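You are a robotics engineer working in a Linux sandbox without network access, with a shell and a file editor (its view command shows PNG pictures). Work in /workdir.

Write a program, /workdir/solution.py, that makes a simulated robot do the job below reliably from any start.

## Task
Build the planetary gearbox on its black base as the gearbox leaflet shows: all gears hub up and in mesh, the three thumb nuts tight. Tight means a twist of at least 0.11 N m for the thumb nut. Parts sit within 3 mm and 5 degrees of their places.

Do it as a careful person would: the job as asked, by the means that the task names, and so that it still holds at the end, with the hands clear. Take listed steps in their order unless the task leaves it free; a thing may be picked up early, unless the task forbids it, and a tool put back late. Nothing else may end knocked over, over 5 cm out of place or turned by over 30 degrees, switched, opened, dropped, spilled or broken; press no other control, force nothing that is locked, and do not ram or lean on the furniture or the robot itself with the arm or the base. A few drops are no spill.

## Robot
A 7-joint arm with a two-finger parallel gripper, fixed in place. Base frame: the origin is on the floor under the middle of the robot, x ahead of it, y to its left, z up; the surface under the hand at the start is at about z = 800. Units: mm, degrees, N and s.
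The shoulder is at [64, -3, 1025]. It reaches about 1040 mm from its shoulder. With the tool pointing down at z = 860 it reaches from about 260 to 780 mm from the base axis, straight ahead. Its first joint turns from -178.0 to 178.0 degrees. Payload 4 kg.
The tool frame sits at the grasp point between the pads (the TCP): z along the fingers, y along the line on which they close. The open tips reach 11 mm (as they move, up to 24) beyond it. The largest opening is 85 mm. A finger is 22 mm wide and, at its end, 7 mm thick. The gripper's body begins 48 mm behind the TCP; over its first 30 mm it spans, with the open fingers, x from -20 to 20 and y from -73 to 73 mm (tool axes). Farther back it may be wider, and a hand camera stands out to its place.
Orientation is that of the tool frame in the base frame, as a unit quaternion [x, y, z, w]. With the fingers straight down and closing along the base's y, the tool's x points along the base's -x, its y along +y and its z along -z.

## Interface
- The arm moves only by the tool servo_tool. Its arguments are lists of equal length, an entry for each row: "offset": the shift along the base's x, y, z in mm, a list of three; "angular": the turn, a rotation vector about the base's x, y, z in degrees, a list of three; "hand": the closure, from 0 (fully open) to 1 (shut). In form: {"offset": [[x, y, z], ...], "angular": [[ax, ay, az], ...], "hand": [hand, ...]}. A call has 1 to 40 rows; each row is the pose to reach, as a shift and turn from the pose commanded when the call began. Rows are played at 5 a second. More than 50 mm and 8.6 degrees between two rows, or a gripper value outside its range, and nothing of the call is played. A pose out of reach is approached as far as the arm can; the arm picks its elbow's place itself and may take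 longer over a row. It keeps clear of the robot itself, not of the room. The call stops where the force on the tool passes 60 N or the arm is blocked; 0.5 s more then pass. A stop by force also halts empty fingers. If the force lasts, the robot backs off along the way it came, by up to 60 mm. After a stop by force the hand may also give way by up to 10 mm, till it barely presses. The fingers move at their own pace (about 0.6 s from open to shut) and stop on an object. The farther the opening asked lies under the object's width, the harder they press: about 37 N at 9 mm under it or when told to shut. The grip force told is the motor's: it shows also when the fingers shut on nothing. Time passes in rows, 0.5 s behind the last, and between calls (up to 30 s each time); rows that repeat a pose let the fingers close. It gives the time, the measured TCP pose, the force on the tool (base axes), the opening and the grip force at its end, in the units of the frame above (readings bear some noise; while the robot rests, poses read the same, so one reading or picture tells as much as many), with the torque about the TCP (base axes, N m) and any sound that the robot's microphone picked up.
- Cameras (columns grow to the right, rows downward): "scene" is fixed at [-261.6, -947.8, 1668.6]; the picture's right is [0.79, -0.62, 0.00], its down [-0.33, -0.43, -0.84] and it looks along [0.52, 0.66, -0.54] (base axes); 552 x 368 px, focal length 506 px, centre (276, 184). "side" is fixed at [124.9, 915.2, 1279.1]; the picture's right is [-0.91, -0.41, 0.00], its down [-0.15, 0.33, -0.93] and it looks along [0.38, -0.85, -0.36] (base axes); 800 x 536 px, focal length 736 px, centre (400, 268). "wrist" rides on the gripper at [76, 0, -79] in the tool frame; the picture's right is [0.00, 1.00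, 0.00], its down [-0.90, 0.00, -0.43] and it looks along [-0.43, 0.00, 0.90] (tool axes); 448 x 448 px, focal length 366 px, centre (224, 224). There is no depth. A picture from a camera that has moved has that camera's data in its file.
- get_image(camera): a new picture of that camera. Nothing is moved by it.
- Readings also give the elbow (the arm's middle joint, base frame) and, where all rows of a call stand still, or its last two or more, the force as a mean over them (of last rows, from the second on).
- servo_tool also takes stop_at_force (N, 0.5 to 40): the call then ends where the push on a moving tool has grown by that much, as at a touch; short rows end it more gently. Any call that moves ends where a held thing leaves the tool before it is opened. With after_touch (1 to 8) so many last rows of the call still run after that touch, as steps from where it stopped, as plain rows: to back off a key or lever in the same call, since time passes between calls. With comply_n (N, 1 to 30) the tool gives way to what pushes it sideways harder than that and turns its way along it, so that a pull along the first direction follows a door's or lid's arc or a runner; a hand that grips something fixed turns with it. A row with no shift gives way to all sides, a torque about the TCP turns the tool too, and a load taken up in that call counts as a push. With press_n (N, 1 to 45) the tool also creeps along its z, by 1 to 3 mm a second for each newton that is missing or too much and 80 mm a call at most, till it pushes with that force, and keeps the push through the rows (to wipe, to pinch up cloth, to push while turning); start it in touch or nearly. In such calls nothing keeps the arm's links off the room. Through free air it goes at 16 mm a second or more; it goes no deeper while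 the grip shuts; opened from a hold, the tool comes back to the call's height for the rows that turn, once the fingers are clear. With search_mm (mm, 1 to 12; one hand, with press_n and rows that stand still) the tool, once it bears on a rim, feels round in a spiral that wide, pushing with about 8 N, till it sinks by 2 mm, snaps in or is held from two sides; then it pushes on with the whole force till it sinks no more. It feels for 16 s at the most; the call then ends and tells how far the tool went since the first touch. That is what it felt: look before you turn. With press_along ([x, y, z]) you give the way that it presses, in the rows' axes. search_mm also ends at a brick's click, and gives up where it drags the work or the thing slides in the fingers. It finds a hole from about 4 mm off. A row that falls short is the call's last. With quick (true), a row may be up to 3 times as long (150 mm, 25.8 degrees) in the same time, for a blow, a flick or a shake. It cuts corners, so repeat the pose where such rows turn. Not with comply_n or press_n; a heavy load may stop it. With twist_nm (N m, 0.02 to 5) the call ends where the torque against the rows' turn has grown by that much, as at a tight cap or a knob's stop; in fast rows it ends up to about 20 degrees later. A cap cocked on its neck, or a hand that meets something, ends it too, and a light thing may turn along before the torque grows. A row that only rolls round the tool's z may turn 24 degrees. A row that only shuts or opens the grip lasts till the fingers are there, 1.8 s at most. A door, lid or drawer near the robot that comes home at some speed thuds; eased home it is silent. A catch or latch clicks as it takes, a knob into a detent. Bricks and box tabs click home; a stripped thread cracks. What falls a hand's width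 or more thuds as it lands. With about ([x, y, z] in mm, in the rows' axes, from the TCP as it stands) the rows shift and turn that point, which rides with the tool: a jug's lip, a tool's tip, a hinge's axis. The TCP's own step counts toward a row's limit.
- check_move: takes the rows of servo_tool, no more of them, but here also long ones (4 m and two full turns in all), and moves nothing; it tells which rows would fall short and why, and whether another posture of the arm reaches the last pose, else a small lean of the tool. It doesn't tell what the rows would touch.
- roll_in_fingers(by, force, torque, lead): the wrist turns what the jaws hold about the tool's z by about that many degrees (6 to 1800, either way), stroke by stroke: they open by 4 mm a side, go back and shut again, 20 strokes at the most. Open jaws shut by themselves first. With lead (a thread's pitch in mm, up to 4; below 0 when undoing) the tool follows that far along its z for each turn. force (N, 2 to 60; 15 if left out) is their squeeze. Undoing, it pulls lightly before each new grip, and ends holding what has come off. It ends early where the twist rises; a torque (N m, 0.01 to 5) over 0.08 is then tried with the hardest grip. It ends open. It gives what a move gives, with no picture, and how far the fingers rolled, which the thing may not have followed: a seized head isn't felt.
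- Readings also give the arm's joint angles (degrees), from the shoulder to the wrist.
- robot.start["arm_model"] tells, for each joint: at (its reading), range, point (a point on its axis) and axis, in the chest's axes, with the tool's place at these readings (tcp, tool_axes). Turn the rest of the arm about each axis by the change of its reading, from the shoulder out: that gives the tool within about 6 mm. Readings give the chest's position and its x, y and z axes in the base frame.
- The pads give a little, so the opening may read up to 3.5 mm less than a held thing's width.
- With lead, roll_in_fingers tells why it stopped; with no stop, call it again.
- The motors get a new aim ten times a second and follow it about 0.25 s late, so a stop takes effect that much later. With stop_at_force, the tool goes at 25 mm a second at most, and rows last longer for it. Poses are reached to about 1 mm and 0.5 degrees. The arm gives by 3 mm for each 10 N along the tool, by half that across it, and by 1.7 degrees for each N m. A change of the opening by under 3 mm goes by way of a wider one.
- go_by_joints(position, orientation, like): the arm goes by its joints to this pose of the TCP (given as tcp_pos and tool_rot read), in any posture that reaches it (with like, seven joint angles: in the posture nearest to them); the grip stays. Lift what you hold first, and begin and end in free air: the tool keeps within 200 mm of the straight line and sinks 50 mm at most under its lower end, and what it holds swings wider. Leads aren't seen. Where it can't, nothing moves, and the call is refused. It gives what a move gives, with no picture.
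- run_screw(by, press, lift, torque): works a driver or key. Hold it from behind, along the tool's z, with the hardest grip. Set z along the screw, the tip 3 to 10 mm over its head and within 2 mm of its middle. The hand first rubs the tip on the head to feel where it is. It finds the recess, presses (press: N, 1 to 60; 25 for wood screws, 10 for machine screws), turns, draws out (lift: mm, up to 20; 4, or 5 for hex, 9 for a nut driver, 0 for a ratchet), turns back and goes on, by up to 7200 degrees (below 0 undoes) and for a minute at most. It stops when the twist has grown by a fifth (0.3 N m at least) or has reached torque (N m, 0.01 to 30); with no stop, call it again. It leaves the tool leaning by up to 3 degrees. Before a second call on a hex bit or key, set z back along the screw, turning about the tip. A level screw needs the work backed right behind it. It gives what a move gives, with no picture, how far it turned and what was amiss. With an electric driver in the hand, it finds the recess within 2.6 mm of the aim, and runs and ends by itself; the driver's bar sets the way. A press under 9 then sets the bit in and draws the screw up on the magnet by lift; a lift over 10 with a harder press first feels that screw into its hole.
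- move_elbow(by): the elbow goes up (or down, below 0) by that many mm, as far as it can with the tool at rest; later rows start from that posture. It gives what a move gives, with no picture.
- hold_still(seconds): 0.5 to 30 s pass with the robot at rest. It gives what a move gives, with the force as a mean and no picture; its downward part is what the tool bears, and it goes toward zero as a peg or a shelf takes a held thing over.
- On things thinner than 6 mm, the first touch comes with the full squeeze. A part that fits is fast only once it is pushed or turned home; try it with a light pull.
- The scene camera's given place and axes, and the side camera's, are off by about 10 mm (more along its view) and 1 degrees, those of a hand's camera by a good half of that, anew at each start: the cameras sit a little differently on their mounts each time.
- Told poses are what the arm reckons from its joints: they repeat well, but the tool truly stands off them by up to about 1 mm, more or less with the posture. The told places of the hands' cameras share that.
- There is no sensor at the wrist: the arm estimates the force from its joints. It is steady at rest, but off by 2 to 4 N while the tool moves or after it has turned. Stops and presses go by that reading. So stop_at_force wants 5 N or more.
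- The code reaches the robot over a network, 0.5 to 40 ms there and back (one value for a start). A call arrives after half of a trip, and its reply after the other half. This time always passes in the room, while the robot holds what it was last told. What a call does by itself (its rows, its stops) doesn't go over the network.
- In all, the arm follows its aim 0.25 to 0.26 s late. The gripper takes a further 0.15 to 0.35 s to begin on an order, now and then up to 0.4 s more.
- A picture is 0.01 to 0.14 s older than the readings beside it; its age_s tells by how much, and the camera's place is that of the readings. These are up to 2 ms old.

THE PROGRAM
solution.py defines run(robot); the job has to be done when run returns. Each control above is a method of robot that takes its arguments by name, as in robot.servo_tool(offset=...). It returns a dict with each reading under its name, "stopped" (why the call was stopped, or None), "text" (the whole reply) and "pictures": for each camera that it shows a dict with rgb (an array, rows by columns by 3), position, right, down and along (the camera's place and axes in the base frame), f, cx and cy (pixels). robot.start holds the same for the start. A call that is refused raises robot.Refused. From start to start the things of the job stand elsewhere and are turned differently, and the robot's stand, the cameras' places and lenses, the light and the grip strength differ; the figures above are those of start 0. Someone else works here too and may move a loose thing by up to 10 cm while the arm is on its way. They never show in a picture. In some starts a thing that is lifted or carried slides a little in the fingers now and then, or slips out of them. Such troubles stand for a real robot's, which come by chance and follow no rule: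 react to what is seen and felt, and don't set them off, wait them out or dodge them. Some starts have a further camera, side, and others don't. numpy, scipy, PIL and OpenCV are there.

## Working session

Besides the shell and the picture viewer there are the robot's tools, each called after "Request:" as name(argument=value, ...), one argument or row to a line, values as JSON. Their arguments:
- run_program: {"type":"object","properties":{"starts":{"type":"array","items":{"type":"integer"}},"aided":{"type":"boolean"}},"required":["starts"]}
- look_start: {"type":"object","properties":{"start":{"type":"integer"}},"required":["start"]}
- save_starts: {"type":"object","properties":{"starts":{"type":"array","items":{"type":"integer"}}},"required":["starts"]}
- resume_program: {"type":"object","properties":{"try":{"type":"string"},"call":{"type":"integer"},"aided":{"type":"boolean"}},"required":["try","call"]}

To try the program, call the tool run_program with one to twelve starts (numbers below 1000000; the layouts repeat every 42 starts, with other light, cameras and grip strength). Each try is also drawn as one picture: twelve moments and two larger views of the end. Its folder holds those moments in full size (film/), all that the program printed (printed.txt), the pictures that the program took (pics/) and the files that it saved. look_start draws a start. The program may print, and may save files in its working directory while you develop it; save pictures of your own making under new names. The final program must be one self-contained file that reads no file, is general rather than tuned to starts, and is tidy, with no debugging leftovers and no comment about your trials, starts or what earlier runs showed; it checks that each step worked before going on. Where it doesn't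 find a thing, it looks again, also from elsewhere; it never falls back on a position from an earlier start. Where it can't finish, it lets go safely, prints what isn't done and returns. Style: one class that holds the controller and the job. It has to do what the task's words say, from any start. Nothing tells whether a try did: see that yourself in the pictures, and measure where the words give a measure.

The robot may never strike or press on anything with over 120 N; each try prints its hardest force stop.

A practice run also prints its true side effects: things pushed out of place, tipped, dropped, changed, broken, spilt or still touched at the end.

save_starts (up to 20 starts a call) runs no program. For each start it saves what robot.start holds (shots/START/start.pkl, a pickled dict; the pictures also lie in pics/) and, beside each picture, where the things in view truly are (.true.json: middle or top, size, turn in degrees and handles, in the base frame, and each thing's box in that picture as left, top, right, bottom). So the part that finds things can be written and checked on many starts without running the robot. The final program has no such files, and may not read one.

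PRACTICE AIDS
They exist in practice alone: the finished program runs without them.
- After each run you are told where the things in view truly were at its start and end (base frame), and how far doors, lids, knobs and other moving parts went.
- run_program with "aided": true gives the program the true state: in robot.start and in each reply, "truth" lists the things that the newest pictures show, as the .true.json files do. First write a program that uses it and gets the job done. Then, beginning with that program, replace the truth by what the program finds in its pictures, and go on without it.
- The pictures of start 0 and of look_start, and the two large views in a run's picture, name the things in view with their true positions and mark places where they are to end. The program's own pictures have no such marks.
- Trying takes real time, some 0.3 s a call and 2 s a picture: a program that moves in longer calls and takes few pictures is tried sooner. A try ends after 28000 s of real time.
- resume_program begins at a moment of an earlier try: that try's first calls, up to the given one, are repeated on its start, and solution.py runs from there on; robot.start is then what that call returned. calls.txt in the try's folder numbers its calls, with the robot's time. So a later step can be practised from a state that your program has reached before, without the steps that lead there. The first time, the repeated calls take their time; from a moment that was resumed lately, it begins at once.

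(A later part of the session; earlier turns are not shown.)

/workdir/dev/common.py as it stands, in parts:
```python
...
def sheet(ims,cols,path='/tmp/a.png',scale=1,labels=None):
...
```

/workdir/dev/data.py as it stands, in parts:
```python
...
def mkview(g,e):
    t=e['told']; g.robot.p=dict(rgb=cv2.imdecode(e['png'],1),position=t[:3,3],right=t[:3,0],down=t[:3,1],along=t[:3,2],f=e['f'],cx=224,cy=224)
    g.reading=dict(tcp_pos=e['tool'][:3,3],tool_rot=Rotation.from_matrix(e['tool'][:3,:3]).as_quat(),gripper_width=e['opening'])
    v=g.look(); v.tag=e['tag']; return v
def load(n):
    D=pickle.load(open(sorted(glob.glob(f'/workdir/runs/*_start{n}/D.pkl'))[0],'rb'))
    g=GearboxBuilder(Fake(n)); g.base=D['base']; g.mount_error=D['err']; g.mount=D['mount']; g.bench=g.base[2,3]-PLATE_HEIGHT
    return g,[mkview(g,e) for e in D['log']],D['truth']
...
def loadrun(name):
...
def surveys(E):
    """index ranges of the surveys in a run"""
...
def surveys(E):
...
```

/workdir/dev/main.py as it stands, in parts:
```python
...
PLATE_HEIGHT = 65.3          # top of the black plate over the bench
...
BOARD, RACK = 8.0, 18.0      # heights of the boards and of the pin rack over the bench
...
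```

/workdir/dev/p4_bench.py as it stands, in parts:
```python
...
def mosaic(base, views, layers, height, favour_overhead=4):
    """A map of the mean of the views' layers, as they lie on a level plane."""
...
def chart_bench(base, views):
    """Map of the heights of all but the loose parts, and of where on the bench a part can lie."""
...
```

Request:
run_program(
  starts=[105,106,107,108,109,110,111,112,113,114,115,116],
)

```text
start 105: the program ran to its end; ended at 1648 s after 534 calls; force stops 0; side effects: none; picture: runs/022_start105/film.png
truly, at the start (base frame, mm): planet pin middle [391.0, 292.0, 815.0], turned -35.0 degrees; planet gear middle [499.0, 391.0, 818.0], turned 93.0 degrees; planet pin middle [668.0, 95.0, 815.0], turned -45.0 degrees; planet gear middle [496.0, 207.0, 818.0], turned 128.0 degrees; planet pin middle [630.0, 451.0, 815.0], turned 151.0 degrees; planet gear middle [638.0, -88.0, 815.0], turned -118.0 degrees; sun gear middle [628.0, 157.0, 810.0], turned 91.0 degrees; ring gear middle [442.0, 92.0, 834.0], turned 3.0 degrees; bearing bridge middle [467.0, -191.0, 817.0], turned 167.0 degrees; thumb nut middle [536.0, -43.0, 807.0], turned -114.0 degrees; thumb nut middle [467.0, -30.0, 807.0], turned 150.0 degrees; thumb nut middle [394.0, -19.0, 807.0], turned 96.0 degrees; ring board middle [554.0, -219.0, 804.0], turned -101.0 degrees; gearbox base middle [570.0, 55.0, 860.0], turned -90.0 degrees
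truly, at the end (base frame, mm): planet pin middle [575.0, 75.0, 871.0], turned -38.0 degrees; planet gear middle [575.0, 34.0, 876.0], turned -8.0 degrees; planet pin middle [539.0, 55.0, 871.0], turned 151.0 degrees; planet gear middle [575.0, 75.0, 876.0], turned 173.0 degrees; planet pin middle [575.0, 34.0, 871.0], turned 27.0 degrees; planet gear middle [540.0, 54.0, 876.0], turned -8.0 degrees; sun gear middle [563.0, 54.0, 876.0], turned 82.0 degrees; ring gear middle [564.0, 54.0, 900.0], turned 2.0 degrees; bearing bridge middle [557.0, 42.0, 916.0], turned 150.0 degrees; thumb nut middle [536.0, 102.0, 920.0], turned 57.0 degrees; thumb nut middle [618.0, 54.0, 920.0], turned -31.0 degrees; thumb nut middle [536.0, 7.0, 920.0], turned 172.0 degrees; gearbox base middle [570.0, 55.0, 860.0], turned -90.0 degrees; ring board middle [554.0, -219.0, 804.0], turned -101.0 degrees; gear board middle [540.0, 275.0, 809.0], turned -90.0 degrees
The gearbox is built and its three thumb nuts are tight.
fitted 12 real 3408 cpu 104 MB 317

start 106: the program ran to its end; ended at 1730 s after 602 calls; force stops 0; side effects: none; picture: runs/022_start106/film.png
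truly, at the start (base frame, mm): planet pin middle [475.0, 267.0, 823.0], turned -52.0 degrees; planet gear middle [456.0, 159.0, 818.0], turned 96.0 degrees; planet pin middle [422.0, 185.0, 815.0], turned 97.0 degrees; planet gear middle [400.0, 16.0, 810.0], turned 28.0 degrees; planet pin middle [594.0, 321.0, 815.0], turned -100.0 degrees; planet gear middle [524.0, 415.0, 810.0], turned 138.0 degrees; sun gear middle [382.0, 359.0, 810.0], turned -138.0 degrees; ring gear middle [436.0, -192.0, 842.0], turned -84.0 degrees; bearing bridge middle [374.0, -327.0, 816.0], turned -106.0 degrees; thumb nut middle [343.0, -1.0, 807.0], turned 14.0 degrees; thumb nut middle [605.0, 184.0, 807.0], turned -154.0 degrees; thumb nut middle [568.0, -360.0, 815.0], turned -31.0 degrees; gear board middle [490.0, 225.0, 809.0], turned -90.0 degrees; gearbox base middle [520.0, 5.0, 860.0], turned -90.0 degrees; gearbox leaflet middle [746.0, 179.0, 933.0], turned -93.0 degrees
truly, at the end (base frame, mm): planet pin middle [525.0, -16.0, 871.0], turned -124.0 degrees; planet gear middle [525.0, 25.0, 876.0], turned 153.0 degrees; planet pin middle [525.0, 25.0, 871.0], turned 116.0 degrees; planet gear middle [525.0, -16.0, 876.0], turned -29.0 degrees; planet pin middle [489.0, 5.0, 871.0], turned -138.0 degrees; planet gear middle [489.0, 5.0, 876.0], turned 93.0 degrees; sun gear middle [513.0, 5.0, 876.0], turned -168.0 degrees; ring gear middle [513.0, 4.0, 900.0], turned -64.0 degrees; bearing bridge middle [527.0, 5.0, 916.0], turned -90.0 degrees; thumb nut middle [485.0, -43.0, 920.0], turned 93.0 degrees; thumb nut middle [568.0, 5.0, 920.0], turned -143.0 degrees; thumb nut middle [485.0, 53.0, 920.0], turned 74.0 degrees; gearbox base middle [520.0, 5.0,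 860.0], turned -90.0 degrees; ring board middle [480.0, -235.0, 804.0], turned -90.0 degrees; gear board middle [490.0, 225.0, 809.0], turned -90.0 degrees
truly, parts that move: vise release button slides from 0 (shut) to 6 (open) mm: -0 at the start, -0 to -0 on the way, -0 at the end
The gearbox is built and its three thumb nuts are tight.
fitted 12 real 3436 cpu 144 MB 362

start 107: the program ran to its end; ended at 1684 s after 821 calls; force stops 0; side effects: none; picture: runs/022_start107/film.png
truly, at the start (base frame, mm): planet pin middle [394.0, 458.0, 815.0], turned -81.0 degrees; planet gear middle [450.0, 392.0, 810.0], turned 81.0 degrees; planet pin middle [564.0, 377.0, 823.0], turned -63.0 degrees; planet gear middle [479.0, 644.0, 810.0], turned -108.0 degrees; planet pin middle [433.0, 251.0, 815.0], turned -6.0 degrees; planet gear middle [405.0, 515.0, 810.0], turned -44.0 degrees; sun gear middle [661.0, 204.0, 810.0], turned 174.0 degrees; ring gear middle [536.0, -207.0, 839.0], turned 95.0 degrees; bearing bridge middle [713.0, 66.0, 812.0], turned -145.0 degrees; thumb nut middle [428.0, 287.0, 807.0], turned 112.0 degrees; thumb nut middle [441.0, 211.0, 807.0], turned -82.0 degrees; thumb nut middle [548.0, -79.0, 815.0], turned -33.0 degrees; gearbox base middle [570.0, 255.0, 860.0], turned -90.0 degrees; gear board middle [549.0, 485.0, 809.0], turned -93.0 degrees
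truly, at the end (base frame, mm): planet pin middle [575.0, 234.0, 871.0], turned -170.0 degrees; planet gear middle [575.0, 276.0, 876.0], turned 98.0 degrees; planet pin middle [539.0, 255.0, 871.0], turned -70.0 degrees; planet gear middle [479.0, 644.0, 810.0], turned -108.0 degrees; planet pin middle [575.0, 276.0, 871.0], turned -24.0 degrees; planet gear middle [576.0, 234.0, 876.0], turned 129.0 degrees; sun gear middle [563.0, 255.0, 876.0], turned -143.0 degrees; ring gear middle [536.0, -207.0, 839.0], turned 95.0 degrees; bearing bridge middle [713.0, 66.0, 812.0], turned -145.0 degrees; thumb nut middle [428.0, 287.0, 807.0], turned 112.0 degrees; thumb nut middle [441.0, 211.0, 807.0], turned -82.0 degrees; thumb nut middle [548.0, -79.0, 815.0], turned -33.0 degrees; gearbox base middle [570.0, 255.0, 860.0], turned -90.0 degrees
truly, parts that move: vise release button slides from 0 (shut) to 6 (open) mm: -0 at the start, -0 to -0 on the way, -0 at the end; vise handle turns from 0 (shut) to 360 (open) degrees: 0 at the start, 0 to 0 on the way, 0 at the end
Not finished: no planet gear was found. Still to fit: 1 x planet gear, 1 x ring gear, 1 x bearing bridge, 3 x thumb nut.
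fitted 6 real 3287 cpu 1218 MB 362

start 108: the program ran to its end; ended at 1690 s after 568 calls; force stops 0; side effects: none; picture: runs/022_start108/film.png
truly, at the start (base frame, mm): planet pin middle [472.0, 406.0, 815.0], turned 155.0 degrees; planet gear middle [702.0, 440.0, 810.0], turned 16.0 degrees; planet pin middle [615.0, 219.0, 823.0], turned -50.0 degrees; planet gear middle [466.0, 239.0, 810.0], turned -103.0 degrees; planet pin middle [563.0, 238.0, 823.0], turned -173.0 degrees; planet gear middle [580.0, -46.0, 818.0], turned -155.0 degrees; sun gear middle [687.0, 277.0, 810.0], turned 16.0 degrees; ring gear middle [460.0, 107.0, 834.0], turned 153.0 degrees; bearing bridge middle [490.0, -215.0, 817.0], turned -131.0 degrees; thumb nut middle [571.0, -128.0, 815.0], turned 166.0 degrees; thumb nut middle [644.0, -31.0, 815.0], turned -138.0 degrees; thumb nut middle [788.0, -59.0, 807.0], turned 34.0 degrees; ring board middle [575.0, -144.0, 804.0], turned -103.0 degrees; gearbox base middle [620.0, 105.0, 860.0], turned -90.0 degrees
truly, at the end (base frame, mm): planet pin middle [625.0, 126.0, 871.0], turned 156.0 degrees; planet gear middle [625.0, 85.0, 876.0], turned -61.0 degrees; planet pin middle [589.0, 105.0, 871.0], turned -55.0 degrees; planet gear middle [589.0, 105.0, 876.0], turned -120.0 degrees; planet pin middle [625.0, 84.0, 871.0], turned 102.0 degrees; planet gear middle [625.0, 126.0, 876.0], turned -88.0 degrees; sun gear middle [613.0, 105.0, 876.0], turned -15.0 degrees; ring gear middle [613.0, 105.0, 900.0], turned 145.0 degrees; bearing bridge middle [627.0, 105.0, 916.0], turned -91.0 degrees; thumb nut middle [668.0, 105.0, 920.0], turned -94.0 degrees; thumb nut middle [586.0, 153.0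, 920.0], turned -51.0 degrees; thumb nut middle [586.0, 57.0, 920.0], turned 107.0 degrees; gearbox base middle [620.0, 105.0, 860.0], turned -90.0 degrees; ring board middle [575.0, -144.0, 804.0], turned -103.0 degrees
The gearbox is built and its three thumb nuts are tight.
fitted 12 real 3490 cpu 134 MB 365

start 109: the program ran to its end; ended at 1683 s after 566 calls; force stops 0; side effects: none; picture: runs/022_start109/film.png
truly, at the start (base frame, mm): planet pin middle [500.0, 126.0, 815.0], turned 54.0 degrees; planet gear middle [692.0, 153.0, 810.0], turned -30.0 degrees; planet pin middle [654.0, 69.0, 815.0], turned -167.0 degrees; planet gear middle [451.0, 142.0, 810.0], turned -48.0 degrees; planet pin middle [463.0, -156.0, 815.0], turned 175.0 degrees; planet gear middle [622.0, 258.0, 818.0], turned -112.0 degrees; sun gear middle [711.0, 89.0, 810.0], turned -28.0 degrees; ring gear middle [483.0, -240.0, 839.0], turned -68.0 degrees; bearing bridge middle [479.0, -486.0, 814.0], turned 125.0 degrees; thumb nut middle [664.0, -324.0, 815.0], turned 90.0 degrees; thumb nut middle [565.0, -192.0, 807.0], turned -170.0 degrees; thumb nut middle [595.0, -267.0, 815.0], turned 49.0 degrees; gearbox base middle [620.0, -95.0, 860.0], turned -90.0 degrees; ring board middle [596.0, -344.0, 804.0], turned -88.0 degrees
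truly, at the end (base frame, mm): planet pin middle [625.0, -74.0, 871.0], turned 101.0 degrees; planet gear middle [589.0, -95.0, 876.0], turned -32.0 degrees; planet pin middle [589.0, -95.0, 871.0], turned -166.0 degrees; planet gear middle [625.0, -75.0, 876.0], turned -3.0 degrees; planet pin middle [625.0, -116.0, 871.0], turned 161.0 degrees; planet gear middle [625.0, -116.0, 876.0], turned 175.0 degrees; sun gear middle [613.0, -95.0, 876.0], turned -102.0 degrees; ring gear middle [613.0, -96.0, 900.0], turned -66.0 degrees; bearing bridge middle [606.0, -108.0, 916.0], turned 150.0 degrees; thumb nut middle [586.0, -142.0, 920.0], turned -176.0 degrees; thumb nut middle [668.0, -95.0, 920.0], turned -1.0 degrees; thumb nut middle [586.0, -47.0, 920.0], turned 143.0 degrees; gearbox base middle [620.0, -95.0, 860.0], turned -90.0 degrees; gear board middle [583.0, 148.0, 809.0], turned -90.0 degrees
The gearbox is built and its three thumb nuts are tight.
fitted 12 real 3386 cpu 100 MB 357

start 110: the program ran to its end; ended at 1679 s after 515 calls; force stops 0; side effects: none; picture: runs/022_start110/film.png
truly, at the start (base frame, mm): planet pin middle [463.0, -61.0, 815.0], turned 73.0 degrees; planet gear middle [647.0, 204.0, 810.0], turned 116.0 degrees; planet pin middle [404.0, 177.0, 815.0], turned 129.0 degrees; planet gear middle [414.0, 72.0, 810.0], turned -7.0 degrees; planet pin middle [635.0, 112.0, 815.0], turned -10.0 degrees; planet gear middle [607.0, -267.0, 818.0], turned -34.0 degrees; sun gear middle [409.0, 13.0, 810.0], turned 149.0 degrees; ring gear middle [439.0, -281.0, 842.0], turned -1.0 degrees; bearing bridge middle [501.0, -483.0, 817.0], turned -168.0 degrees; thumb nut middle [634.0, -456.0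, 807.0], turned 71.0 degrees; thumb nut middle [445.0, -97.0, 807.0], turned -2.0 degrees; thumb nut middle [406.0, -171.0, 807.0], turned -116.0 degrees; gearbox base middle [570.0, -95.0, 860.0], turned -90.0 degrees; gear board middle [556.0, 149.0, 809.0], turned -89.0 degrees; gearbox leaflet middle [790.0, 180.0, 933.0], turned -91.0 degrees
truly, at the end (base frame, mm): planet pin middle [575.0, -116.0, 871.0], turned 169.0 degrees; planet gear middle [539.0, -95.0, 876.0], turned 57.0 degrees; planet pin middle [574.0, -74.0, 871.0], turned 136.0 degrees; planet gear middle [574.0, -116.0, 876.0], turned -95.0 degrees; planet pin middle [539.0, -95.0, 871.0], turned -70.0 degrees; planet gear middle [574.0, -74.0, 876.0], turned 58.0 degrees; sun gear middle [563.0, -95.0, 876.0], turned 138.0 degrees; ring gear middle [562.0, -95.0, 900.0], turned 34.0 degrees; bearing bridge middle [576.0, -95.0, 916.0], turned -90.0 degrees; thumb nut middle [618.0, -95.0, 920.0], turned 108.0 degrees; thumb nut middle [535.0, -48.0, 920.0], turned -158.0 degrees; thumb nut middle [535.0, -143.0, 920.0], turned -28.0 degrees; gearbox base middle [570.0, -95.0, 860.0], turned -90.0 degrees; ring board middle [509.0, -348.0, 804.0], turned -93.0 degrees; gear board middle [556.0, 149.0, 809.0], turned -89.0 degrees
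truly, parts that move: vise release button slides from 0 (shut) to 6 (open) mm: -0 at the start, -0 to -0 on the way, -0 at the end
The gearbox is built and its three thumb nuts are tight.
fitted 12 real 3593 cpu 94 MB 316

start 111: the program ran to its end; ended at 1737 s after 593 calls; force stops 0; side effects: none; picture: runs/022_start111/film.png
truly, at the start (base frame, mm): planet pin middle [527.0, 459.0, 815.0], turned 50.0 degrees; planet gear middle [491.0, 513.0, 810.0], turned -114.0 degrees; planet pin middle [494.0, 464.0, 815.0], turned -111.0 degrees; planet gear middle [519.0, 414.0, 818.0], turned 167.0 degrees; planet pin middle [603.0, 358.0, 815.0], turned 76.0 degrees; planet gear middle [407.0, 176.0, 810.0], turned -32.0 degrees; sun gear middle [624.0, 69.0, 810.0], turned 178.0 degrees; ring gear middle [425.0, -69.0, 842.0], turned 57.0 degrees; bearing bridge middle [408.0, -253.0, 817.0], turned -132.0 degrees; thumb nut middle [574.0, -12.0, 815.0], turned -108.0 degrees; thumb nut middle [526.0, -233.0, 815.0], turned 1.0 degrees; thumb nut middle [541.0, -126.0, 815.0], turned 21.0 degrees
truly, at the end (base frame, mm): planet pin middle [525.0, 126.0, 871.0], turned 53.0 degrees; planet gear middle [489.0, 105.0, 876.0], turned -170.0 degrees; planet pin middle [489.0, 105.0, 871.0], turned -159.0 degrees; planet gear middle [525.0, 125.0, 876.0], turned -173.0 degrees; planet pin middle [525.0, 84.0, 871.0], turned -31.0 degrees; planet gear middle [525.0, 84.0, 876.0], turned -140.0 degrees; sun gear middle [513.0, 105.0, 876.0], turned -143.0 degrees; ring gear middle [513.0, 104.0, 900.0], turned 78.0 degrees; bearing bridge middle [527.0, 104.0, 916.0], turned -90.0 degrees; thumb nut middle [486.0, 57.0,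 920.0], turned 2.0 degrees; thumb nut middle [568.0, 105.0, 920.0], turned 103.0 degrees; thumb nut middle [486.0, 153.0, 920.0], turned 123.0 degrees; gearbox base middle [520.0, 105.0, 860.0], turned -90.0 degrees; ring board middle [480.0, -135.0, 804.0], turned -90.0 degrees; gear board middle [505.0, 308.0, 809.0], turned -90.0 degrees
truly, parts that move: vise release button slides from 0 (shut) to 6 (open) mm: -0 at the start, -0 to -0 on the way, -0 at the end
The gearbox is built and its three thumb nuts are tight.
fitted 12 real 3467 cpu 147 MB 355

start 112: the program ran to its end; ended at 1584 s after 505 calls; force stops 0; side effects: none; picture: runs/022_start112/film.png
truly, at the start (base frame, mm): planet pin middle [618.0, 446.0, 815.0], turned 162.0 degrees; planet gear middle [567.0, 233.0, 818.0], turned -173.0 degrees; planet pin middle [508.0, 108.0, 815.0], turned -173.0 degrees; planet gear middle [749.0, -53.0, 810.0], turned -116.0 degrees; planet pin middle [517.0, 82.0, 815.0], turned 178.0 degrees; planet gear middle [470.0, 221.0, 810.0], turned 95.0 degrees; sun gear middle [669.0, 249.0, 810.0], turned 138.0 degrees; ring gear middle [739.0, -214.0, 842.0], turned -49.0 degrees; bearing bridge middle [598.0, -322.0, 817.0], turned -111.0 degrees; thumb nut middle [650.0, -103.0, 807.0], turned 173.0 degrees; thumb nut middle [449.0, -216.0, 807.0], turned -11.0 degrees; thumb nut middle [683.0, -369.0, 815.0], turned -45.0 degrees; gearbox base middle [620.0, 5.0, 860.0], turned -90.0 degrees
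truly, at the end (base frame, mm): planet pin middle [625.0, 26.0, 871.0], turned -169.0 degrees; planet gear middle [625.0, -16.0, 876.0], turned 117.0 degrees; planet pin middle [589.0, 5.0, 871.0], turned 171.0 degrees; planet gear middle [625.0, 25.0, 876.0], turned -63.0 degrees; planet pin middle [625.0, -16.0, 871.0], turned -173.0 degrees; planet gear middle [589.0, 5.0, 876.0], turned 57.0 degrees; sun gear middle [613.0, 5.0, 876.0], turned 109.0 degrees; ring gear middle [614.0, 5.0, 900.0], turned -36.0 degrees; bearing bridge middle [627.0, 5.0, 916.0], turned -90.0 degrees; thumb nut middle [585.0, 53.0, 920.0], turned 1.0 degrees; thumb nut middle [585.0, -43.0, 920.0], turned 78.0 degrees; thumb nut middle [668.0, 5.0, 920.0], turned 61.0 degrees; gearbox base middle [620.0, 5.0, 860.0], turned -90.0 degrees; gear board middle [590.0, 225.0, 809.0], turned -90.0 degrees
truly, parts that move: vise release button slides from 0 (shut) to 6 (open) mm: -0 at the start, -0 to -0 on the way, -0 at the end; vise handle turns from 0 (shut) to 360 (open) degrees: 0 at the start, 0 to 0 on the way, 0 at the end
The gearbox is built and its three thumb nuts are tight.
fitted 12 real 3252 cpu 101 MB 315

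start 113: the program ran to its end; ended at 1832 s after 627 calls; force stops 0; side effects: none; picture: runs/022_start113/film.png
truly, at the start (base frame, mm): planet pin middle [467.0, 204.0, 815.0], turned 71.0 degrees; planet gear middle [704.0, 113.0, 810.0], turned -132.0 degrees; planet pin middle [506.0, 206.0, 815.0], turned -147.0 degrees; planet gear middle [484.0, 125.0, 810.0], turned 180.0 degrees; planet pin middle [794.0, -81.0, 815.0], turned 38.0 degrees; planet gear middle [490.0, 251.0, 810.0], turned -1.0 degrees; sun gear middle [538.0, 64.0, 815.0], turned -76.0 degrees; ring gear middle [482.0, -82.0, 834.0], turned -161.0 degrees; bearing bridge middle [613.0, -426.0, 816.0], turned 93.0 degrees; thumb nut middle [814.0, -178.0, 807.0], turned 117.0 degrees; thumb nut middle [477.0, -293.0, 809.0], turned 81.0 degrees; thumb nut middle [647.0, -198.0, 815.0], turned 111.0 degrees
truly, at the end (base frame, mm): planet pin middle [589.0, -44.0, 871.0], turned 36.0 degrees; planet gear middle [625.0, -65.0, 876.0], turned 135.0 degrees; planet pin middle [625.0, -65.0, 871.0], turned 148.0 degrees; planet gear middle [625.0, -24.0, 876.0], turned -135.0 degrees; planet pin middle [625.0, -24.0, 871.0], turned 79.0 degrees; planet gear middle [589.0, -44.0, 876.0], turned -47.0 degrees; sun gear middle [613.0, -44.0, 876.0], turned -89.0 degrees; ring gear middle [614.0, -44.0, 900.0], turned -150.0 degrees; bearing bridge middle [607.0, -56.0, 916.0], turned 150.0 degrees; thumb nut middle [586.0, 3.0, 920.0], turned -148.0 degrees; thumb nut middle [586.0, -92.0, 920.0], turned -127.0 degrees; thumb nut middle [668.0, -45.0, 920.0], turned -160.0 degrees; gearbox base middle [620.0, -45.0, 860.0], turned -90.0 degrees; ring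 board middle [580.0, -285.0, 804.0], turned -90.0 degrees
truly, parts that move: vise release button slides from 0 (shut) to 6 (open) mm: -0 at the start, -0 to -0 on the way, -0 at the end; vise handle turns from 0 (shut) to 360 (open) degrees: 0 at the start, 0 to 0 on the way, 0 at the end
The gearbox is built and its three thumb nuts are tight.
fitted 12 real 3554 cpu 142 MB 364

start 114: the program ran to its end; ended at 2368 s after 1299 calls; force stops 0; side effects: none; picture: runs/022_start114/film.png
truly, at the start (base frame, mm): planet pin middle [556.0, 344.0, 815.0], turned -94.0 degrees; planet gear middle [393.0, 108.0, 810.0], turned -57.0 degrees; planet pin middle [401.0, 67.0, 815.0], turned 171.0 degrees; planet gear middle [581.0, 170.0, 810.0], turned -125.0 degrees; planet pin middle [601.0, -55.0, 815.0], turned -15.0 degrees; planet gear middle [352.0, 276.0, 810.0], turned -22.0 degrees; sun gear middle [454.0, 290.0, 818.0], turned 108.0 degrees; ring gear middle [384.0, -44.0, 839.0], turned 29.0 degrees; bearing bridge middle [519.0, -301.0, 817.0], turned -26.0 degrees; thumb nut middle [487.0, -141.0, 815.0], turned 171.0 degrees; thumb nut middle [605.0, -97.0, 807.0], turned -79.0 degrees; thumb nut middle [600.0, -163.0, 807.0], turned 123.0 degrees; gearbox base middle [520.0, 55.0, 860.0], turned -90.0 degrees; gear board middle [490.0, 275.0, 809.0], turned -90.0 degrees; ring board middle [480.0, -185.0, 804.0], turned -90.0 degrees; gearbox leaflet middle [752.0, 227.0, 933.0], turned -89.0 degrees
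truly, at the end (base frame, mm): planet pin middle [489.0, 55.0, 871.0], turned -120.0 degrees; planet gear middle [525.0, 76.0, 876.0], turned -46.0 degrees; planet pin middle [525.0, 76.0, 871.0], turned 158.0 degrees; planet gear middle [525.0, 34.0, 876.0], turned -165.0 degrees; planet pin middle [525.0, 34.0, 871.0], turned -58.0 degrees; planet gear middle [489.0, 54.0, 876.0], turned -75.0 degrees; sun gear middle [513.0, 55.0, 876.0], turned 90.0 degrees; ring gear middle [513.0, 55.0, 900.0], turned 80.0 degrees; bearing bridge middle [565.0, -116.0, 817.0], turned -18.0 degrees; thumb nut middle [487.0, -141.0, 815.0], turned 171.0 degrees; thumb nut middle [605.0, -97.0, 807.0], turned -79.0 degrees; thumb nut middle [600.0, -163.0, 807.0], turned 123.0 degrees; gearbox base middle [520.0, 55.0, 860.0], turned -90.0 degrees; ring board middle [480.0, -185.0, 804.0], turned -90.0 degrees
truly, parts that move: vise release button slides from 0 (shut) to 6 (open) mm: -0 at the start, -0 to -0 on the way, -0 at the end; vise handle turns from 0 (shut) to 360 (open) degrees: 0 at the start, 0 to 0 on the way, 0 at the end
Not finished: the bearing bridge could not be taken and fitted. Still to fit: 1 x bearing bridge, 3 x thumb nut.
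fitted 8 real 3096 cpu 372 MB 379

start 115: the program ran to its end; ended at 1748 s after 572 calls; force stops 0; side effects: none; picture: runs/022_start115/film.png
truly, at the start (base frame, mm): planet pin middle [729.0, 103.0, 815.0], turned -131.0 degrees; planet gear middle [749.0, 240.0, 810.0], turned 138.0 degrees; planet pin middle [508.0, 219.0, 815.0], turned 92.0 degrees; planet gear middle [606.0, 292.0, 818.0], turned -139.0 degrees; planet pin middle [736.0, 188.0, 815.0], turned 43.0 degrees; planet gear middle [541.0, 18.0, 810.0], turned 131.0 degrees; sun gear middle [528.0, -102.0, 810.0], turned 110.0 degrees; ring gear middle [801.0, -209.0, 834.0], turned -1.0 degrees; bearing bridge middle [523.0, -364.0, 817.0], turned 154.0 degrees; thumb nut middle [734.0, -353.0, 807.0], turned -92.0 degrees; thumb nut middle [520.0, -44.0, 807.0], turned -138.0 degrees; thumb nut middle [648.0, -238.0, 815.0], turned 168.0 degrees; gearbox base middle [670.0, -45.0, 860.0], turned -90.0 degrees; gear board middle [638.0, 184.0, 809.0], turned -90.0 degrees; ring board middle [597.0, -288.0, 804.0], turned -86.0 degrees
truly, at the end (base frame, mm): planet pin middle [639.0, -45.0, 871.0], turned -141.0 degrees; planet gear middle [639.0, -45.0, 876.0], turned 119.0 degrees; planet pin middle [675.0, -24.0, 871.0], turned 118.0 degrees; planet gear middle [675.0, -65.0, 876.0], turned 120.0 degrees; planet pin middle [675.0, -66.0, 871.0], turned -53.0 degrees; planet gear middle [675.0, -24.0, 876.0], turned 149.0 degrees; sun gear middle [663.0, -45.0, 876.0], turned 134.0 degrees; ring gear middle [663.0, -45.0, 900.0], turned 14.0 degrees; bearing bridge middle [656.0, -57.0, 916.0], turned 150.0 degrees; thumb nut middle [635.0, -92.0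, 920.0], turned -22.0 degrees; thumb nut middle [636.0, 3.0, 920.0], turned -10.0 degrees; thumb nut middle [718.0, -45.0, 920.0], turned -100.0 degrees; gearbox base middle [670.0, -45.0, 860.0], turned -90.0 degrees; ring board middle [597.0, -288.0, 804.0], turned -86.0 degrees
truly, parts that move: vise release button slides from 0 (shut) to 6 (open) mm: -0 at the start, -0 to -0 on the way, -0 at the end; vise handle turns from 0 (shut) to 360 (open) degrees: 0 at the start, 0 to 0 on the way, 0 at the end
The gearbox is built and its three thumb nuts are tight.
fitted 12 real 3553 cpu 143 MB 359

start 116: the program ran to its end; ended at 1622 s after 517 calls; force stops 0; side effects: none; picture: runs/022_start116/film.png
truly, at the start (base frame, mm): planet pin middle [424.0, 85.0, 815.0], turned -18.0 degrees; planet gear middle [587.0, 200.0, 815.0], turned 28.0 degrees; planet pin middle [597.0, -161.0, 823.0], turned 70.0 degrees; planet gear middle [645.0, 57.0, 810.0], turned 41.0 degrees; planet pin middle [616.0, 254.0, 815.0], turned -108.0 degrees; planet gear middle [431.0, 269.0, 810.0], turned 22.0 degrees; sun gear middle [418.0, 175.0, 810.0], turned -24.0 degrees; ring gear middle [431.0, -25.0, 834.0], turned -56.0 degrees; bearing bridge middle [542.0, -443.0, 814.0], turned 144.0 degrees; thumb nut middle [408.0, -367.0, 807.0], turned 38.0 degrees; thumb nut middle [455.0, -314.0, 815.0], turned 141.0 degrees; thumb nut middle [670.0, -75.0, 807.0], turned 113.0 degrees; gearbox base middle [570.0, -45.0, 860.0], turned -90.0 degrees; ring board middle [539.0, -287.0, 804.0], turned -91.0 degrees; gear board middle [523.0, 180.0, 809.0], turned -90.0 degrees
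truly, at the end (base frame, mm): planet pin middle [575.0, -24.0, 871.0], turned 32.0 degrees; planet gear middle [575.0, -24.0, 876.0], turned 90.0 degrees; planet gear middle [575.0, -65.0, 876.0], turned -61.0 degrees; planet pin middle [575.0, -66.0, 871.0], turned 169.0 degrees; planet gear middle [539.0, -45.0, 876.0], turned -2.0 degrees; sun gear middle [563.0, -45.0, 876.0], turned -74.0 degrees; ring gear middle [563.0, -44.0, 900.0], turned -55.0 degrees; bearing bridge middle [577.0, -45.0, 916.0], turned -90.0 degrees; thumb nut middle [618.0, -45.0, 920.0], turned 157.0 degrees; thumb nut middle [536.0, 3.0, 920.0], turned -116.0 degrees; thumb nut middle [536.0, -93.0, 920.0], turned 173.0 degrees; gearbox base middle [570.0, -45.0, 860.0], turned -90.0 degrees; gear board middle [523.0, 180.0, 809.0], turned -90.0 degrees; ring board middle [539.0, -287.0, 804.0], turned -91.0 degrees
truly, parts that move: vise handle turns from 0 (shut) to 360 (open) degrees: 0 at the start, 0 to 0 on the way, 0 at the end
The gearbox is built and its three thumb nuts are tight.
fitted 12 real 3374 cpu 92 MB 303
```

```bash
cd /workdir/dev; python3 ev.py 022 | cut -c1-400; grep -A16 -m1 SURVEY ../runs/022_start107/log.txt | cut -c1-150
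```

```text
== 022_start105
   lowest confirm 0.9 tight TTT
== 022_start106
   @229 planet gear I1.4/t0/z809 !pick@237 i0.0 S(v115) I2.2/t0/z809 PICK INSE C1.29
   @425 thumb nut I1.0/t3/z806 !pick@439 S(v179) I1.0/t7/z806 PICK STAR C0.94
   lowest confirm 0.89 tight TTT
== 022_start107
   @260 planet gear i0.5 i0.3 S(v117) i0.2 i0.1 S(v147) i0.5 i0.0 S(v177) i0.1 i0.5 S(v207) I0.5/t25/z811 PICK SET_ I1.3/t0/z817 PICK INSE C1.35
   @579 i0.3 S(v250) i0.2 S(v277) i0.3 S(v304) i0.1 S(v331) i0.2 FAILED
   lowest confirm 1.11 tight 
== 022_start108
   @322 ring gear i0.3 S(v131) I1.8/t1/z834 PICK INSE C1.08
   lowest confirm 0.86 tight TTT
== 022_start109
   @315 bearing bridge I1.1/t7/z816 PICK THUD !inse@329 c-0.05 S(v140) I1.7/t0/z817 PICK INSE C0.89
   lowest confirm 0.89 tight TTT
== 022_start110
   lowest confirm 0.86 tight TTT
== 022_start111
   @175 sun gear S(v85) I1.6/t0/z810 PICK INSE C1.37
   @317 planet gear I1.3/t0/z811 !pick@330 i0.0 S(v141) I2.2/t0/z810 PICK INSE C1.32
   lowest confirm 0.9 tight TTT
== 022_start112
   lowest confirm 0.87 tight TTT
== 022_start113
   @286 planet gear I1.2/t1/z810 !pick@298 i0.0 S(v125) I2.0/t1/z810 PICK INSE C1.33
   lowest confirm 0.87 tight TTT
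== 022_start114
   @232 planet gear I1.3/t0/z809 !pick@247 i0.1 S(v116) I2.0/t0/z809 PICK INSE C1.34
   @407 I1.0/t0/z816 PICK !inse@421 c-0.03 S(v175) I0.6/t1/z818 !pick@496 i0.6 S(v206) I0.6/t10/z818 !pick@567 I1.0/t9/z818 !pick@584 I0.9/t11/z820 !pick@601 S(v242) S(v266) S(v290) i0.6 S(v317) I0.6/t1/z817 !pick@824 i0.6 S(v348) I0.6/t4/z818 !pick@897 I0.6/t7/z819 !pick@914 S(v381) i0.4 S(v408) S(v432) i0.6 S(v459) I0.6/t3/z817 !pick@1147 S(v488) I0.6/t5/z819 !pick@1212 I1.0/t2/z817 !pick@1230 S
   lowest confirm 1.08 tight 
== 022_start115
   @177 sun gear i0.0 S(v90) I2.4/t0/z810 PICK INSE C1.39
   lowest confirm 0.87 tight TTT
== 022_start116
   lowest confirm 0.89 tight TTT
@79 v37 SURVEY [] 
      ring gear [ 536. -207.  838.] t6 s1.15 
      bearing bridge [706.  76. 812.] t6 s1.07 
      thumb nut [549. -80. 815.] t4 s1.14 
      thumb nut [442. 211. 807.] t7 s1.06 
      thumb nut [429. 286. 807.] t2 s1.04 
      sun gear [662. 203. 809.] t1 s1.21 
      planet gear [451. 392. 809.] t0 s1.07 
      planet gear [482. 646. 809.] t13 s0.61 
      planet gear [586. 551. 817.] t115 s0.37 
      planet pin [433. 250. 815.] t1 s1.17 
      planet pin [396. 458. 815.] t1 s1.00 
      planet pin [565. 376. 823.] t1 s0.92
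   #80 150.0 go_by {} -> [575.6, 432.1, 967.3] F[4.7, 0.8, 1.4] T[-0.34, 1.03, 0.31] w85.3/0.1 q[39, 43, -2, 60, 2, 62, -1]  
   #81 152.2 go_by {} -> [430.5, 250.6, 941.3] F[4.2, -1.0, 2.9] T[0.18, 0.96, 0.14] w85.3/0.2 q[33, 28, -2, 90, 1, 67, -1]  
   #82 153.8 servo 5r [  0.   0. -60.] [ 0. -0. -0.]  -> [431.1, 251.1, 880.4] F[4.2, 0.7, 2.7] T[0.04, 0.74, 0.14] w85.3/0.0 q[33, 32, -2, 95, 1, 58,
   #84 159.2 go_by {} -> [426.3, 236.0, 878.8] F[1.3, -0.5, 1.7] T[0.14, 0.47, 0.12] w85.3/0.1 q[32, 23, 0, 113, 0, 34, 91]  
```

```bash
cd /workdir/dev; n=$(grep -n -m1 "INSPECT True ring" ../runs/022_start114/log.txt | cut -d: -f1); grep FIND_BASE ../runs/022_start114/log.txt; tail -n +$n ../runs/022_start114/log.txt | grep -v "^   #" | cut -c1-150 | head -60
```

```text
@28 v12 FIND_BASE [512.93  54.24 865.66] tilt 0.0 spin -0.0 [-5.5   1.34  2.29] [-0.02 -0.13 -0.03]
@382 v136 INSPECT True ring gear [383.38 -44.66 838.15] tilt 6.61 score 1.20 was 1.20
@389 v138 CHECK_GRIP ring gear [ 0.07  0.   -0.03] [-0.   -0.21  0.06] 1.17
@390 v138 PICK True ring gear [383.62 -44.73 838.43] pitch 0.00 roll -47.82 gap 11 w 11.50 22.60
@394 v139 CHECK_GRIP ring gear [-0.32  0.   -0.04] [-0.   -0.15  0.07] 0.79
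@396 v139 LOWER 0.52
@396 v139 INSERT True
@407 v143 VIEW_BASE 4 [512.93  54.24 865.66] tilt 0.0 spin -0.0 [0.3, 14.3, 15.3, 15.0]
@407 v143 CONFIRM True ring gear 1.10
@407 v143 FIT None
@411 v145 INSPECT True bearing bridge [ 512.8  -313.77  816.32] tilt 0.14 score 1.04 was 1.04
@418 v147 CHECK_GRIP bearing bridge [ 0.26  0.   -0.01] [ 0.   -0.07 -0.17] 0.96
@419 v147 PICK True bearing bridge [ 512.82 -313.45  816.47] pitch 0.00 roll 0.27 gap 11 w 33.60 22.60
@421 v147 INSERT False
@432 v151 VIEW_BASE 4 [512.93  54.24 865.66] tilt 0.0 spin -0.0 [0.8, 14.1, 15.3, 14.7]
@432 v151 CONFIRM False bearing bridge -0.03
@440 v155 VIEW_BASE 4 [512.93  54.24 865.66] tilt 0.0 spin -0.0 [0.4, 14.4, 15.5, 15.2]
@481 v175 SURVEY [[553.0, -88.0, 813.0], [563.0, -56.0, 813.0]] 
      bearing bridge [552. -87. 828.] t0 s0.90 
      thumb nut [ 487. -142.  815.] t4 s1.13 
      thumb nut [ 600. -164.  807.] t4 s1.12 
      thumb nut [604. -98. 806.] t6 s1.08
@489 v178 INSPECT True bearing bridge [551.5  -86.35 817.57] tilt 0.95 score 0.63 was 0.63
@496 v179 PICK False bearing bridge [551.89 -86.85 817.5 ] pitch 0.00 roll 17.54 gap 11 w 45.10 0.10
@496 v179 EMPTY_HAND None
@503 v182 INSPECT False bearing bridge [553.92 -90.02 817.6 ] tilt 11.31 score 0.55 was 0.63
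@511 v186 VIEW_BASE 4 [512.93  54.24 865.66] tilt 0.0 spin -0.0 [0.1, 14.2, 15.0, 14.8]
@552 v206 SURVEY [[553.0, -88.0, 813.0], [564.0, -56.0, 813.0]] 
      bearing bridge [552. -87. 828.] t0 s0.90 
      thumb nut [ 487. -142.  815.] t4 s1.13 
      thumb nut [ 600. -164.  807.] t4 s1.12 
      thumb nut [604. -98. 807.] t7 s1.04
@560 v209 INSPECT True bearing bridge [552.37 -86.59 817.94] tilt 9.85 score 0.62 was 0.62
@567 v210 PICK False bearing bridge [552.8  -85.69 817.91] pitch 0.00 roll -77.13 gap 11 w 45.10 0.10
@567 v210 EMPTY_HAND None
@576 v213 INSPECT True bearing bridge [557.95 -88.02 818.3 ] tilt 9.33 score 0.98 was 0.98
@584 v214 PICK False bearing bridge [557.71 -88.04 818.22] pitch 0.00 roll 11.10 gap 11 w 45.10 0.00
@584 v214 EMPTY_HAND None
@593 v217 INSPECT True bearing bridge [559.28 -95.77 819.6 ] tilt 10.72 score 0.94 was 0.94
@601 v218 PICK False bearing bridge [557.92 -96.2  819.55] pitch 0.00 roll -11.12 gap 11 w 44.80 0.00
@601 v218 EMPTY_HAND None
@610 v222 VIEW_BASE 4 [512.93  54.24 865.66] tilt 0.0 spin -0.0 [0.3, 14.4, 15.1, 14.4]
@651 v242 SURVEY [[562.0, -101.0, 813.0], [566.0, -58.0, 813.0]] 
      thumb nut [ 487. -142.  815.] t4 s1.13 
      thumb nut [ 599. -164.  807.] t5 s1.11 
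      thumb nut [605. -98. 807.] t9 s0.37
@659 v246 VIEW_BASE 4 [512.93  54.24 865.66] tilt 0.0 spin -0.0 [0.0, 13.8, 15.0, 14.4]
@700 v266 SURVEY [[562.0, -101.0, 813.0], [566.0, -58.0, 813.0]] 
      thumb nut [ 487. -143.  815.] t9 s1.12 
      thumb nut [ 601. -163.  808.] t13 s1.10 
      thumb nut [ 608. -101.  804.] t31 s0.38
@709 v270 VIEW_BASE 4 [512.93  54.24 865.66] tilt 0.0 spin -0.0 [0.4, 14.7, 15.1, 16.4]
@753 v290 SURVEY [[562.0, -101.0, 813.0], [566.0, -58.0, 813.0]] 
      bearing bridge [ 562. -100.  829.] t1 s0.89 
      thumb nut [ 487. -141.  815.] t6 s1.14 
      thumb nut [ 600. -164.  807.] t3 s1.12 
      thumb nut [ 611. -100.  807.] t43 s0.32
@761 v293 INSPECT False bearing bridge [ 561.64 -100.22  819.28] tilt 7.30 score 0.60 was 0.89
@769 v297 VIEW_BASE 4 [512.93  54.24 865.66] tilt 0.0 spin -0.0 [29.7, 14.1, 15.3, 15.4]
@810 v317 SURVEY [[562.0, -101.0, 813.0], [566.0, -58.0, 813.0]] 
      bearing bridge [ 561. -100.  829.] t0 s0.89 
```

```bash
cd /workdir/dev; export OMP_NUM_THREADS=1 OPENBLAS_NUM_THREADS=1; cat > t30.py <<'E'
from data import *
g,E=loadrun('022_start114')
ims=[cv2.imdecode(E[k]['png'],1) for k in (176,177,178,213)]
g,E=loadrun('022_start107')
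print([(k,e['tag']) for k,e in enumerate(E) if e['tag']=='inspect' and 85<k<125])
ks=[k for k,e in enumerate(E) if e['tag']=='inspect' and 85<k<95]
ims+=[cv2.imdecode(E[k]['png'],1) for k in ks[:3]+[24]]
sheet(ims,4)
E
python3 t30.py; grep -E "INSPECT" ../runs/022_start107/log.txt | sed -n 6,22p | cut -c1-150
```

```text
[(88, 'inspect'), (89, 'inspect'), (90, 'inspect'), (91, 'inspect'), (92, 'inspect'), (93, 'inspect'), (118, 'inspect'), (119, 'inspect'), (120, 'inspect'), (121, 'inspect'), (122, 'inspect'), (123, 'inspect')]
@234 v80 INSPECT True planet gear [450.54 391.63 809.09] tilt 0.26 score 1.23 was 1.23
@268 v90 INSPECT False planet gear [480.12 643.98 812.34] tilt 15.77 score 0.53 was 0.61
@274 v93 INSPECT False planet gear [582.09 553.16 820.06] tilt 84.41 score 0.33 was 0.37
@332 v120 INSPECT False planet gear [355.81 -34.63 811.72] tilt 63.85 score 0.19 was 0.51
@343 v123 INSPECT False planet gear [851.97 427.92 812.16] tilt 61.97 score 0.13 was 0.45
@399 v150 INSPECT False planet gear [403.68 517.75 811.05] tilt 25.98 score 0.50 was 0.63
@406 v153 INSPECT False planet gear [851.39 628.47 802.48] tilt 29.92 score 0.04 was 0.46
@464 v180 INSPECT False planet gear [632.19 248.73 874.62] tilt 2.49 score 0.09 was 0.49
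@471 v183 INSPECT False planet gear [479.86 643.73 811.77] tilt 19.63 score 0.46 was 1.04
@527 v210 INSPECT True planet gear [403.64 517.8  811.15] tilt 25.11 score 0.54 was 0.54
@550 v215 INSPECT True planet gear [557.52  34.7  816.59] tilt 0.10 score 1.33 was 1.33
@587 v226 INSPECT False planet gear [481.1  644.16 814.17] tilt 18.59 score 0.33 was 0.62
@643 v253 INSPECT False planet gear [862.33 420.12 806.62] tilt 40.87 score 0.23 was 0.50
@700 v280 INSPECT False planet gear [573.85 415.17 820.92] tilt 118.00 score 0.27 was 0.35
@759 v307 INSPECT False planet gear [633.47 246.53 876.2 ] tilt 6.44 score 0.13 was 0.45
@819 v334 INSPECT False planet gear [849.74 430.53 812.43] tilt 126.79 score 0.19 was 0.54
```

View /tmp/a.png

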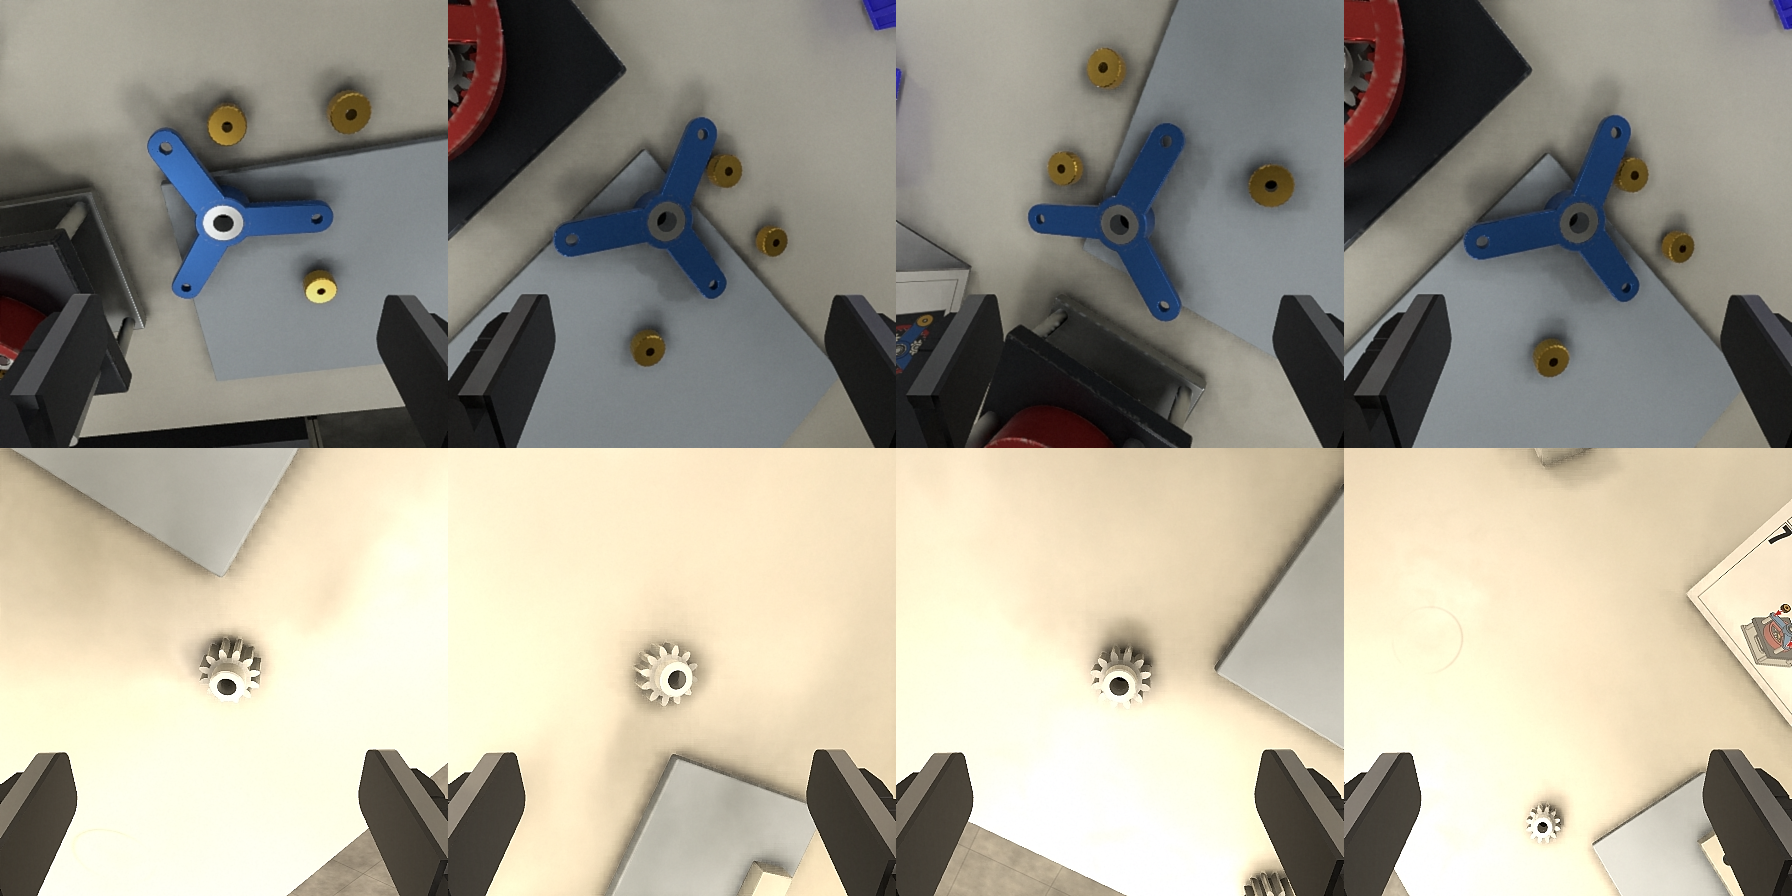

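```bash
cd /workdir/dev; export OMP_NUM_THREADS=1 OPENBLAS_NUM_THREADS=1; cat > t32.py <<'E'
# caches the mosaics of first surveys
from data import *
out={}
for d in sorted(glob.glob('/workdir/runs/01[2-7]_*')+glob.glob('/workdir/runs/022_*')):
    n=os.path.basename(d)
    try:
        g,E=loadrun(n); a,b=surveys(E)[0]; V=[mkview(g,x) for x in E[a:b+1]]; base=E[b]['base']; bench=base[2,3]-PLATE_HEIGHT
    except Exception as e: print(n,e); continue
    h,top=chart_bench(base,V)
    low, high = (mosaic(base, V, [v.image for v in V], bench + level, 30) for level in (BOARD, RACK))
    pickle.dump((low.astype(np.float16),high.astype(np.float16),(h-bench).astype(np.float16),top,base),open(f'/tmp/mos_{n}.pkl','wb'))
E
timeout 575 python3 t32.py; ls /tmp/mos_* | wc -l; cat > t33.py <<'E'
from data import *
low,high,h,top,base=pickle.load(open('/tmp/mos_022_start107.pkl','rb')); low=low.astype(np.float32)
b=(low[...,2]-low[...,0])/(low[...,2]+low[...,0]+1)
sheet([low.astype(np.uint8),np.clip(h*10,0,255).astype(np.uint8),np.clip(b*800+160,0,255).astype(np.uint8)],2,scale=.7)
E
python3 t33.py
```

```text
71
```

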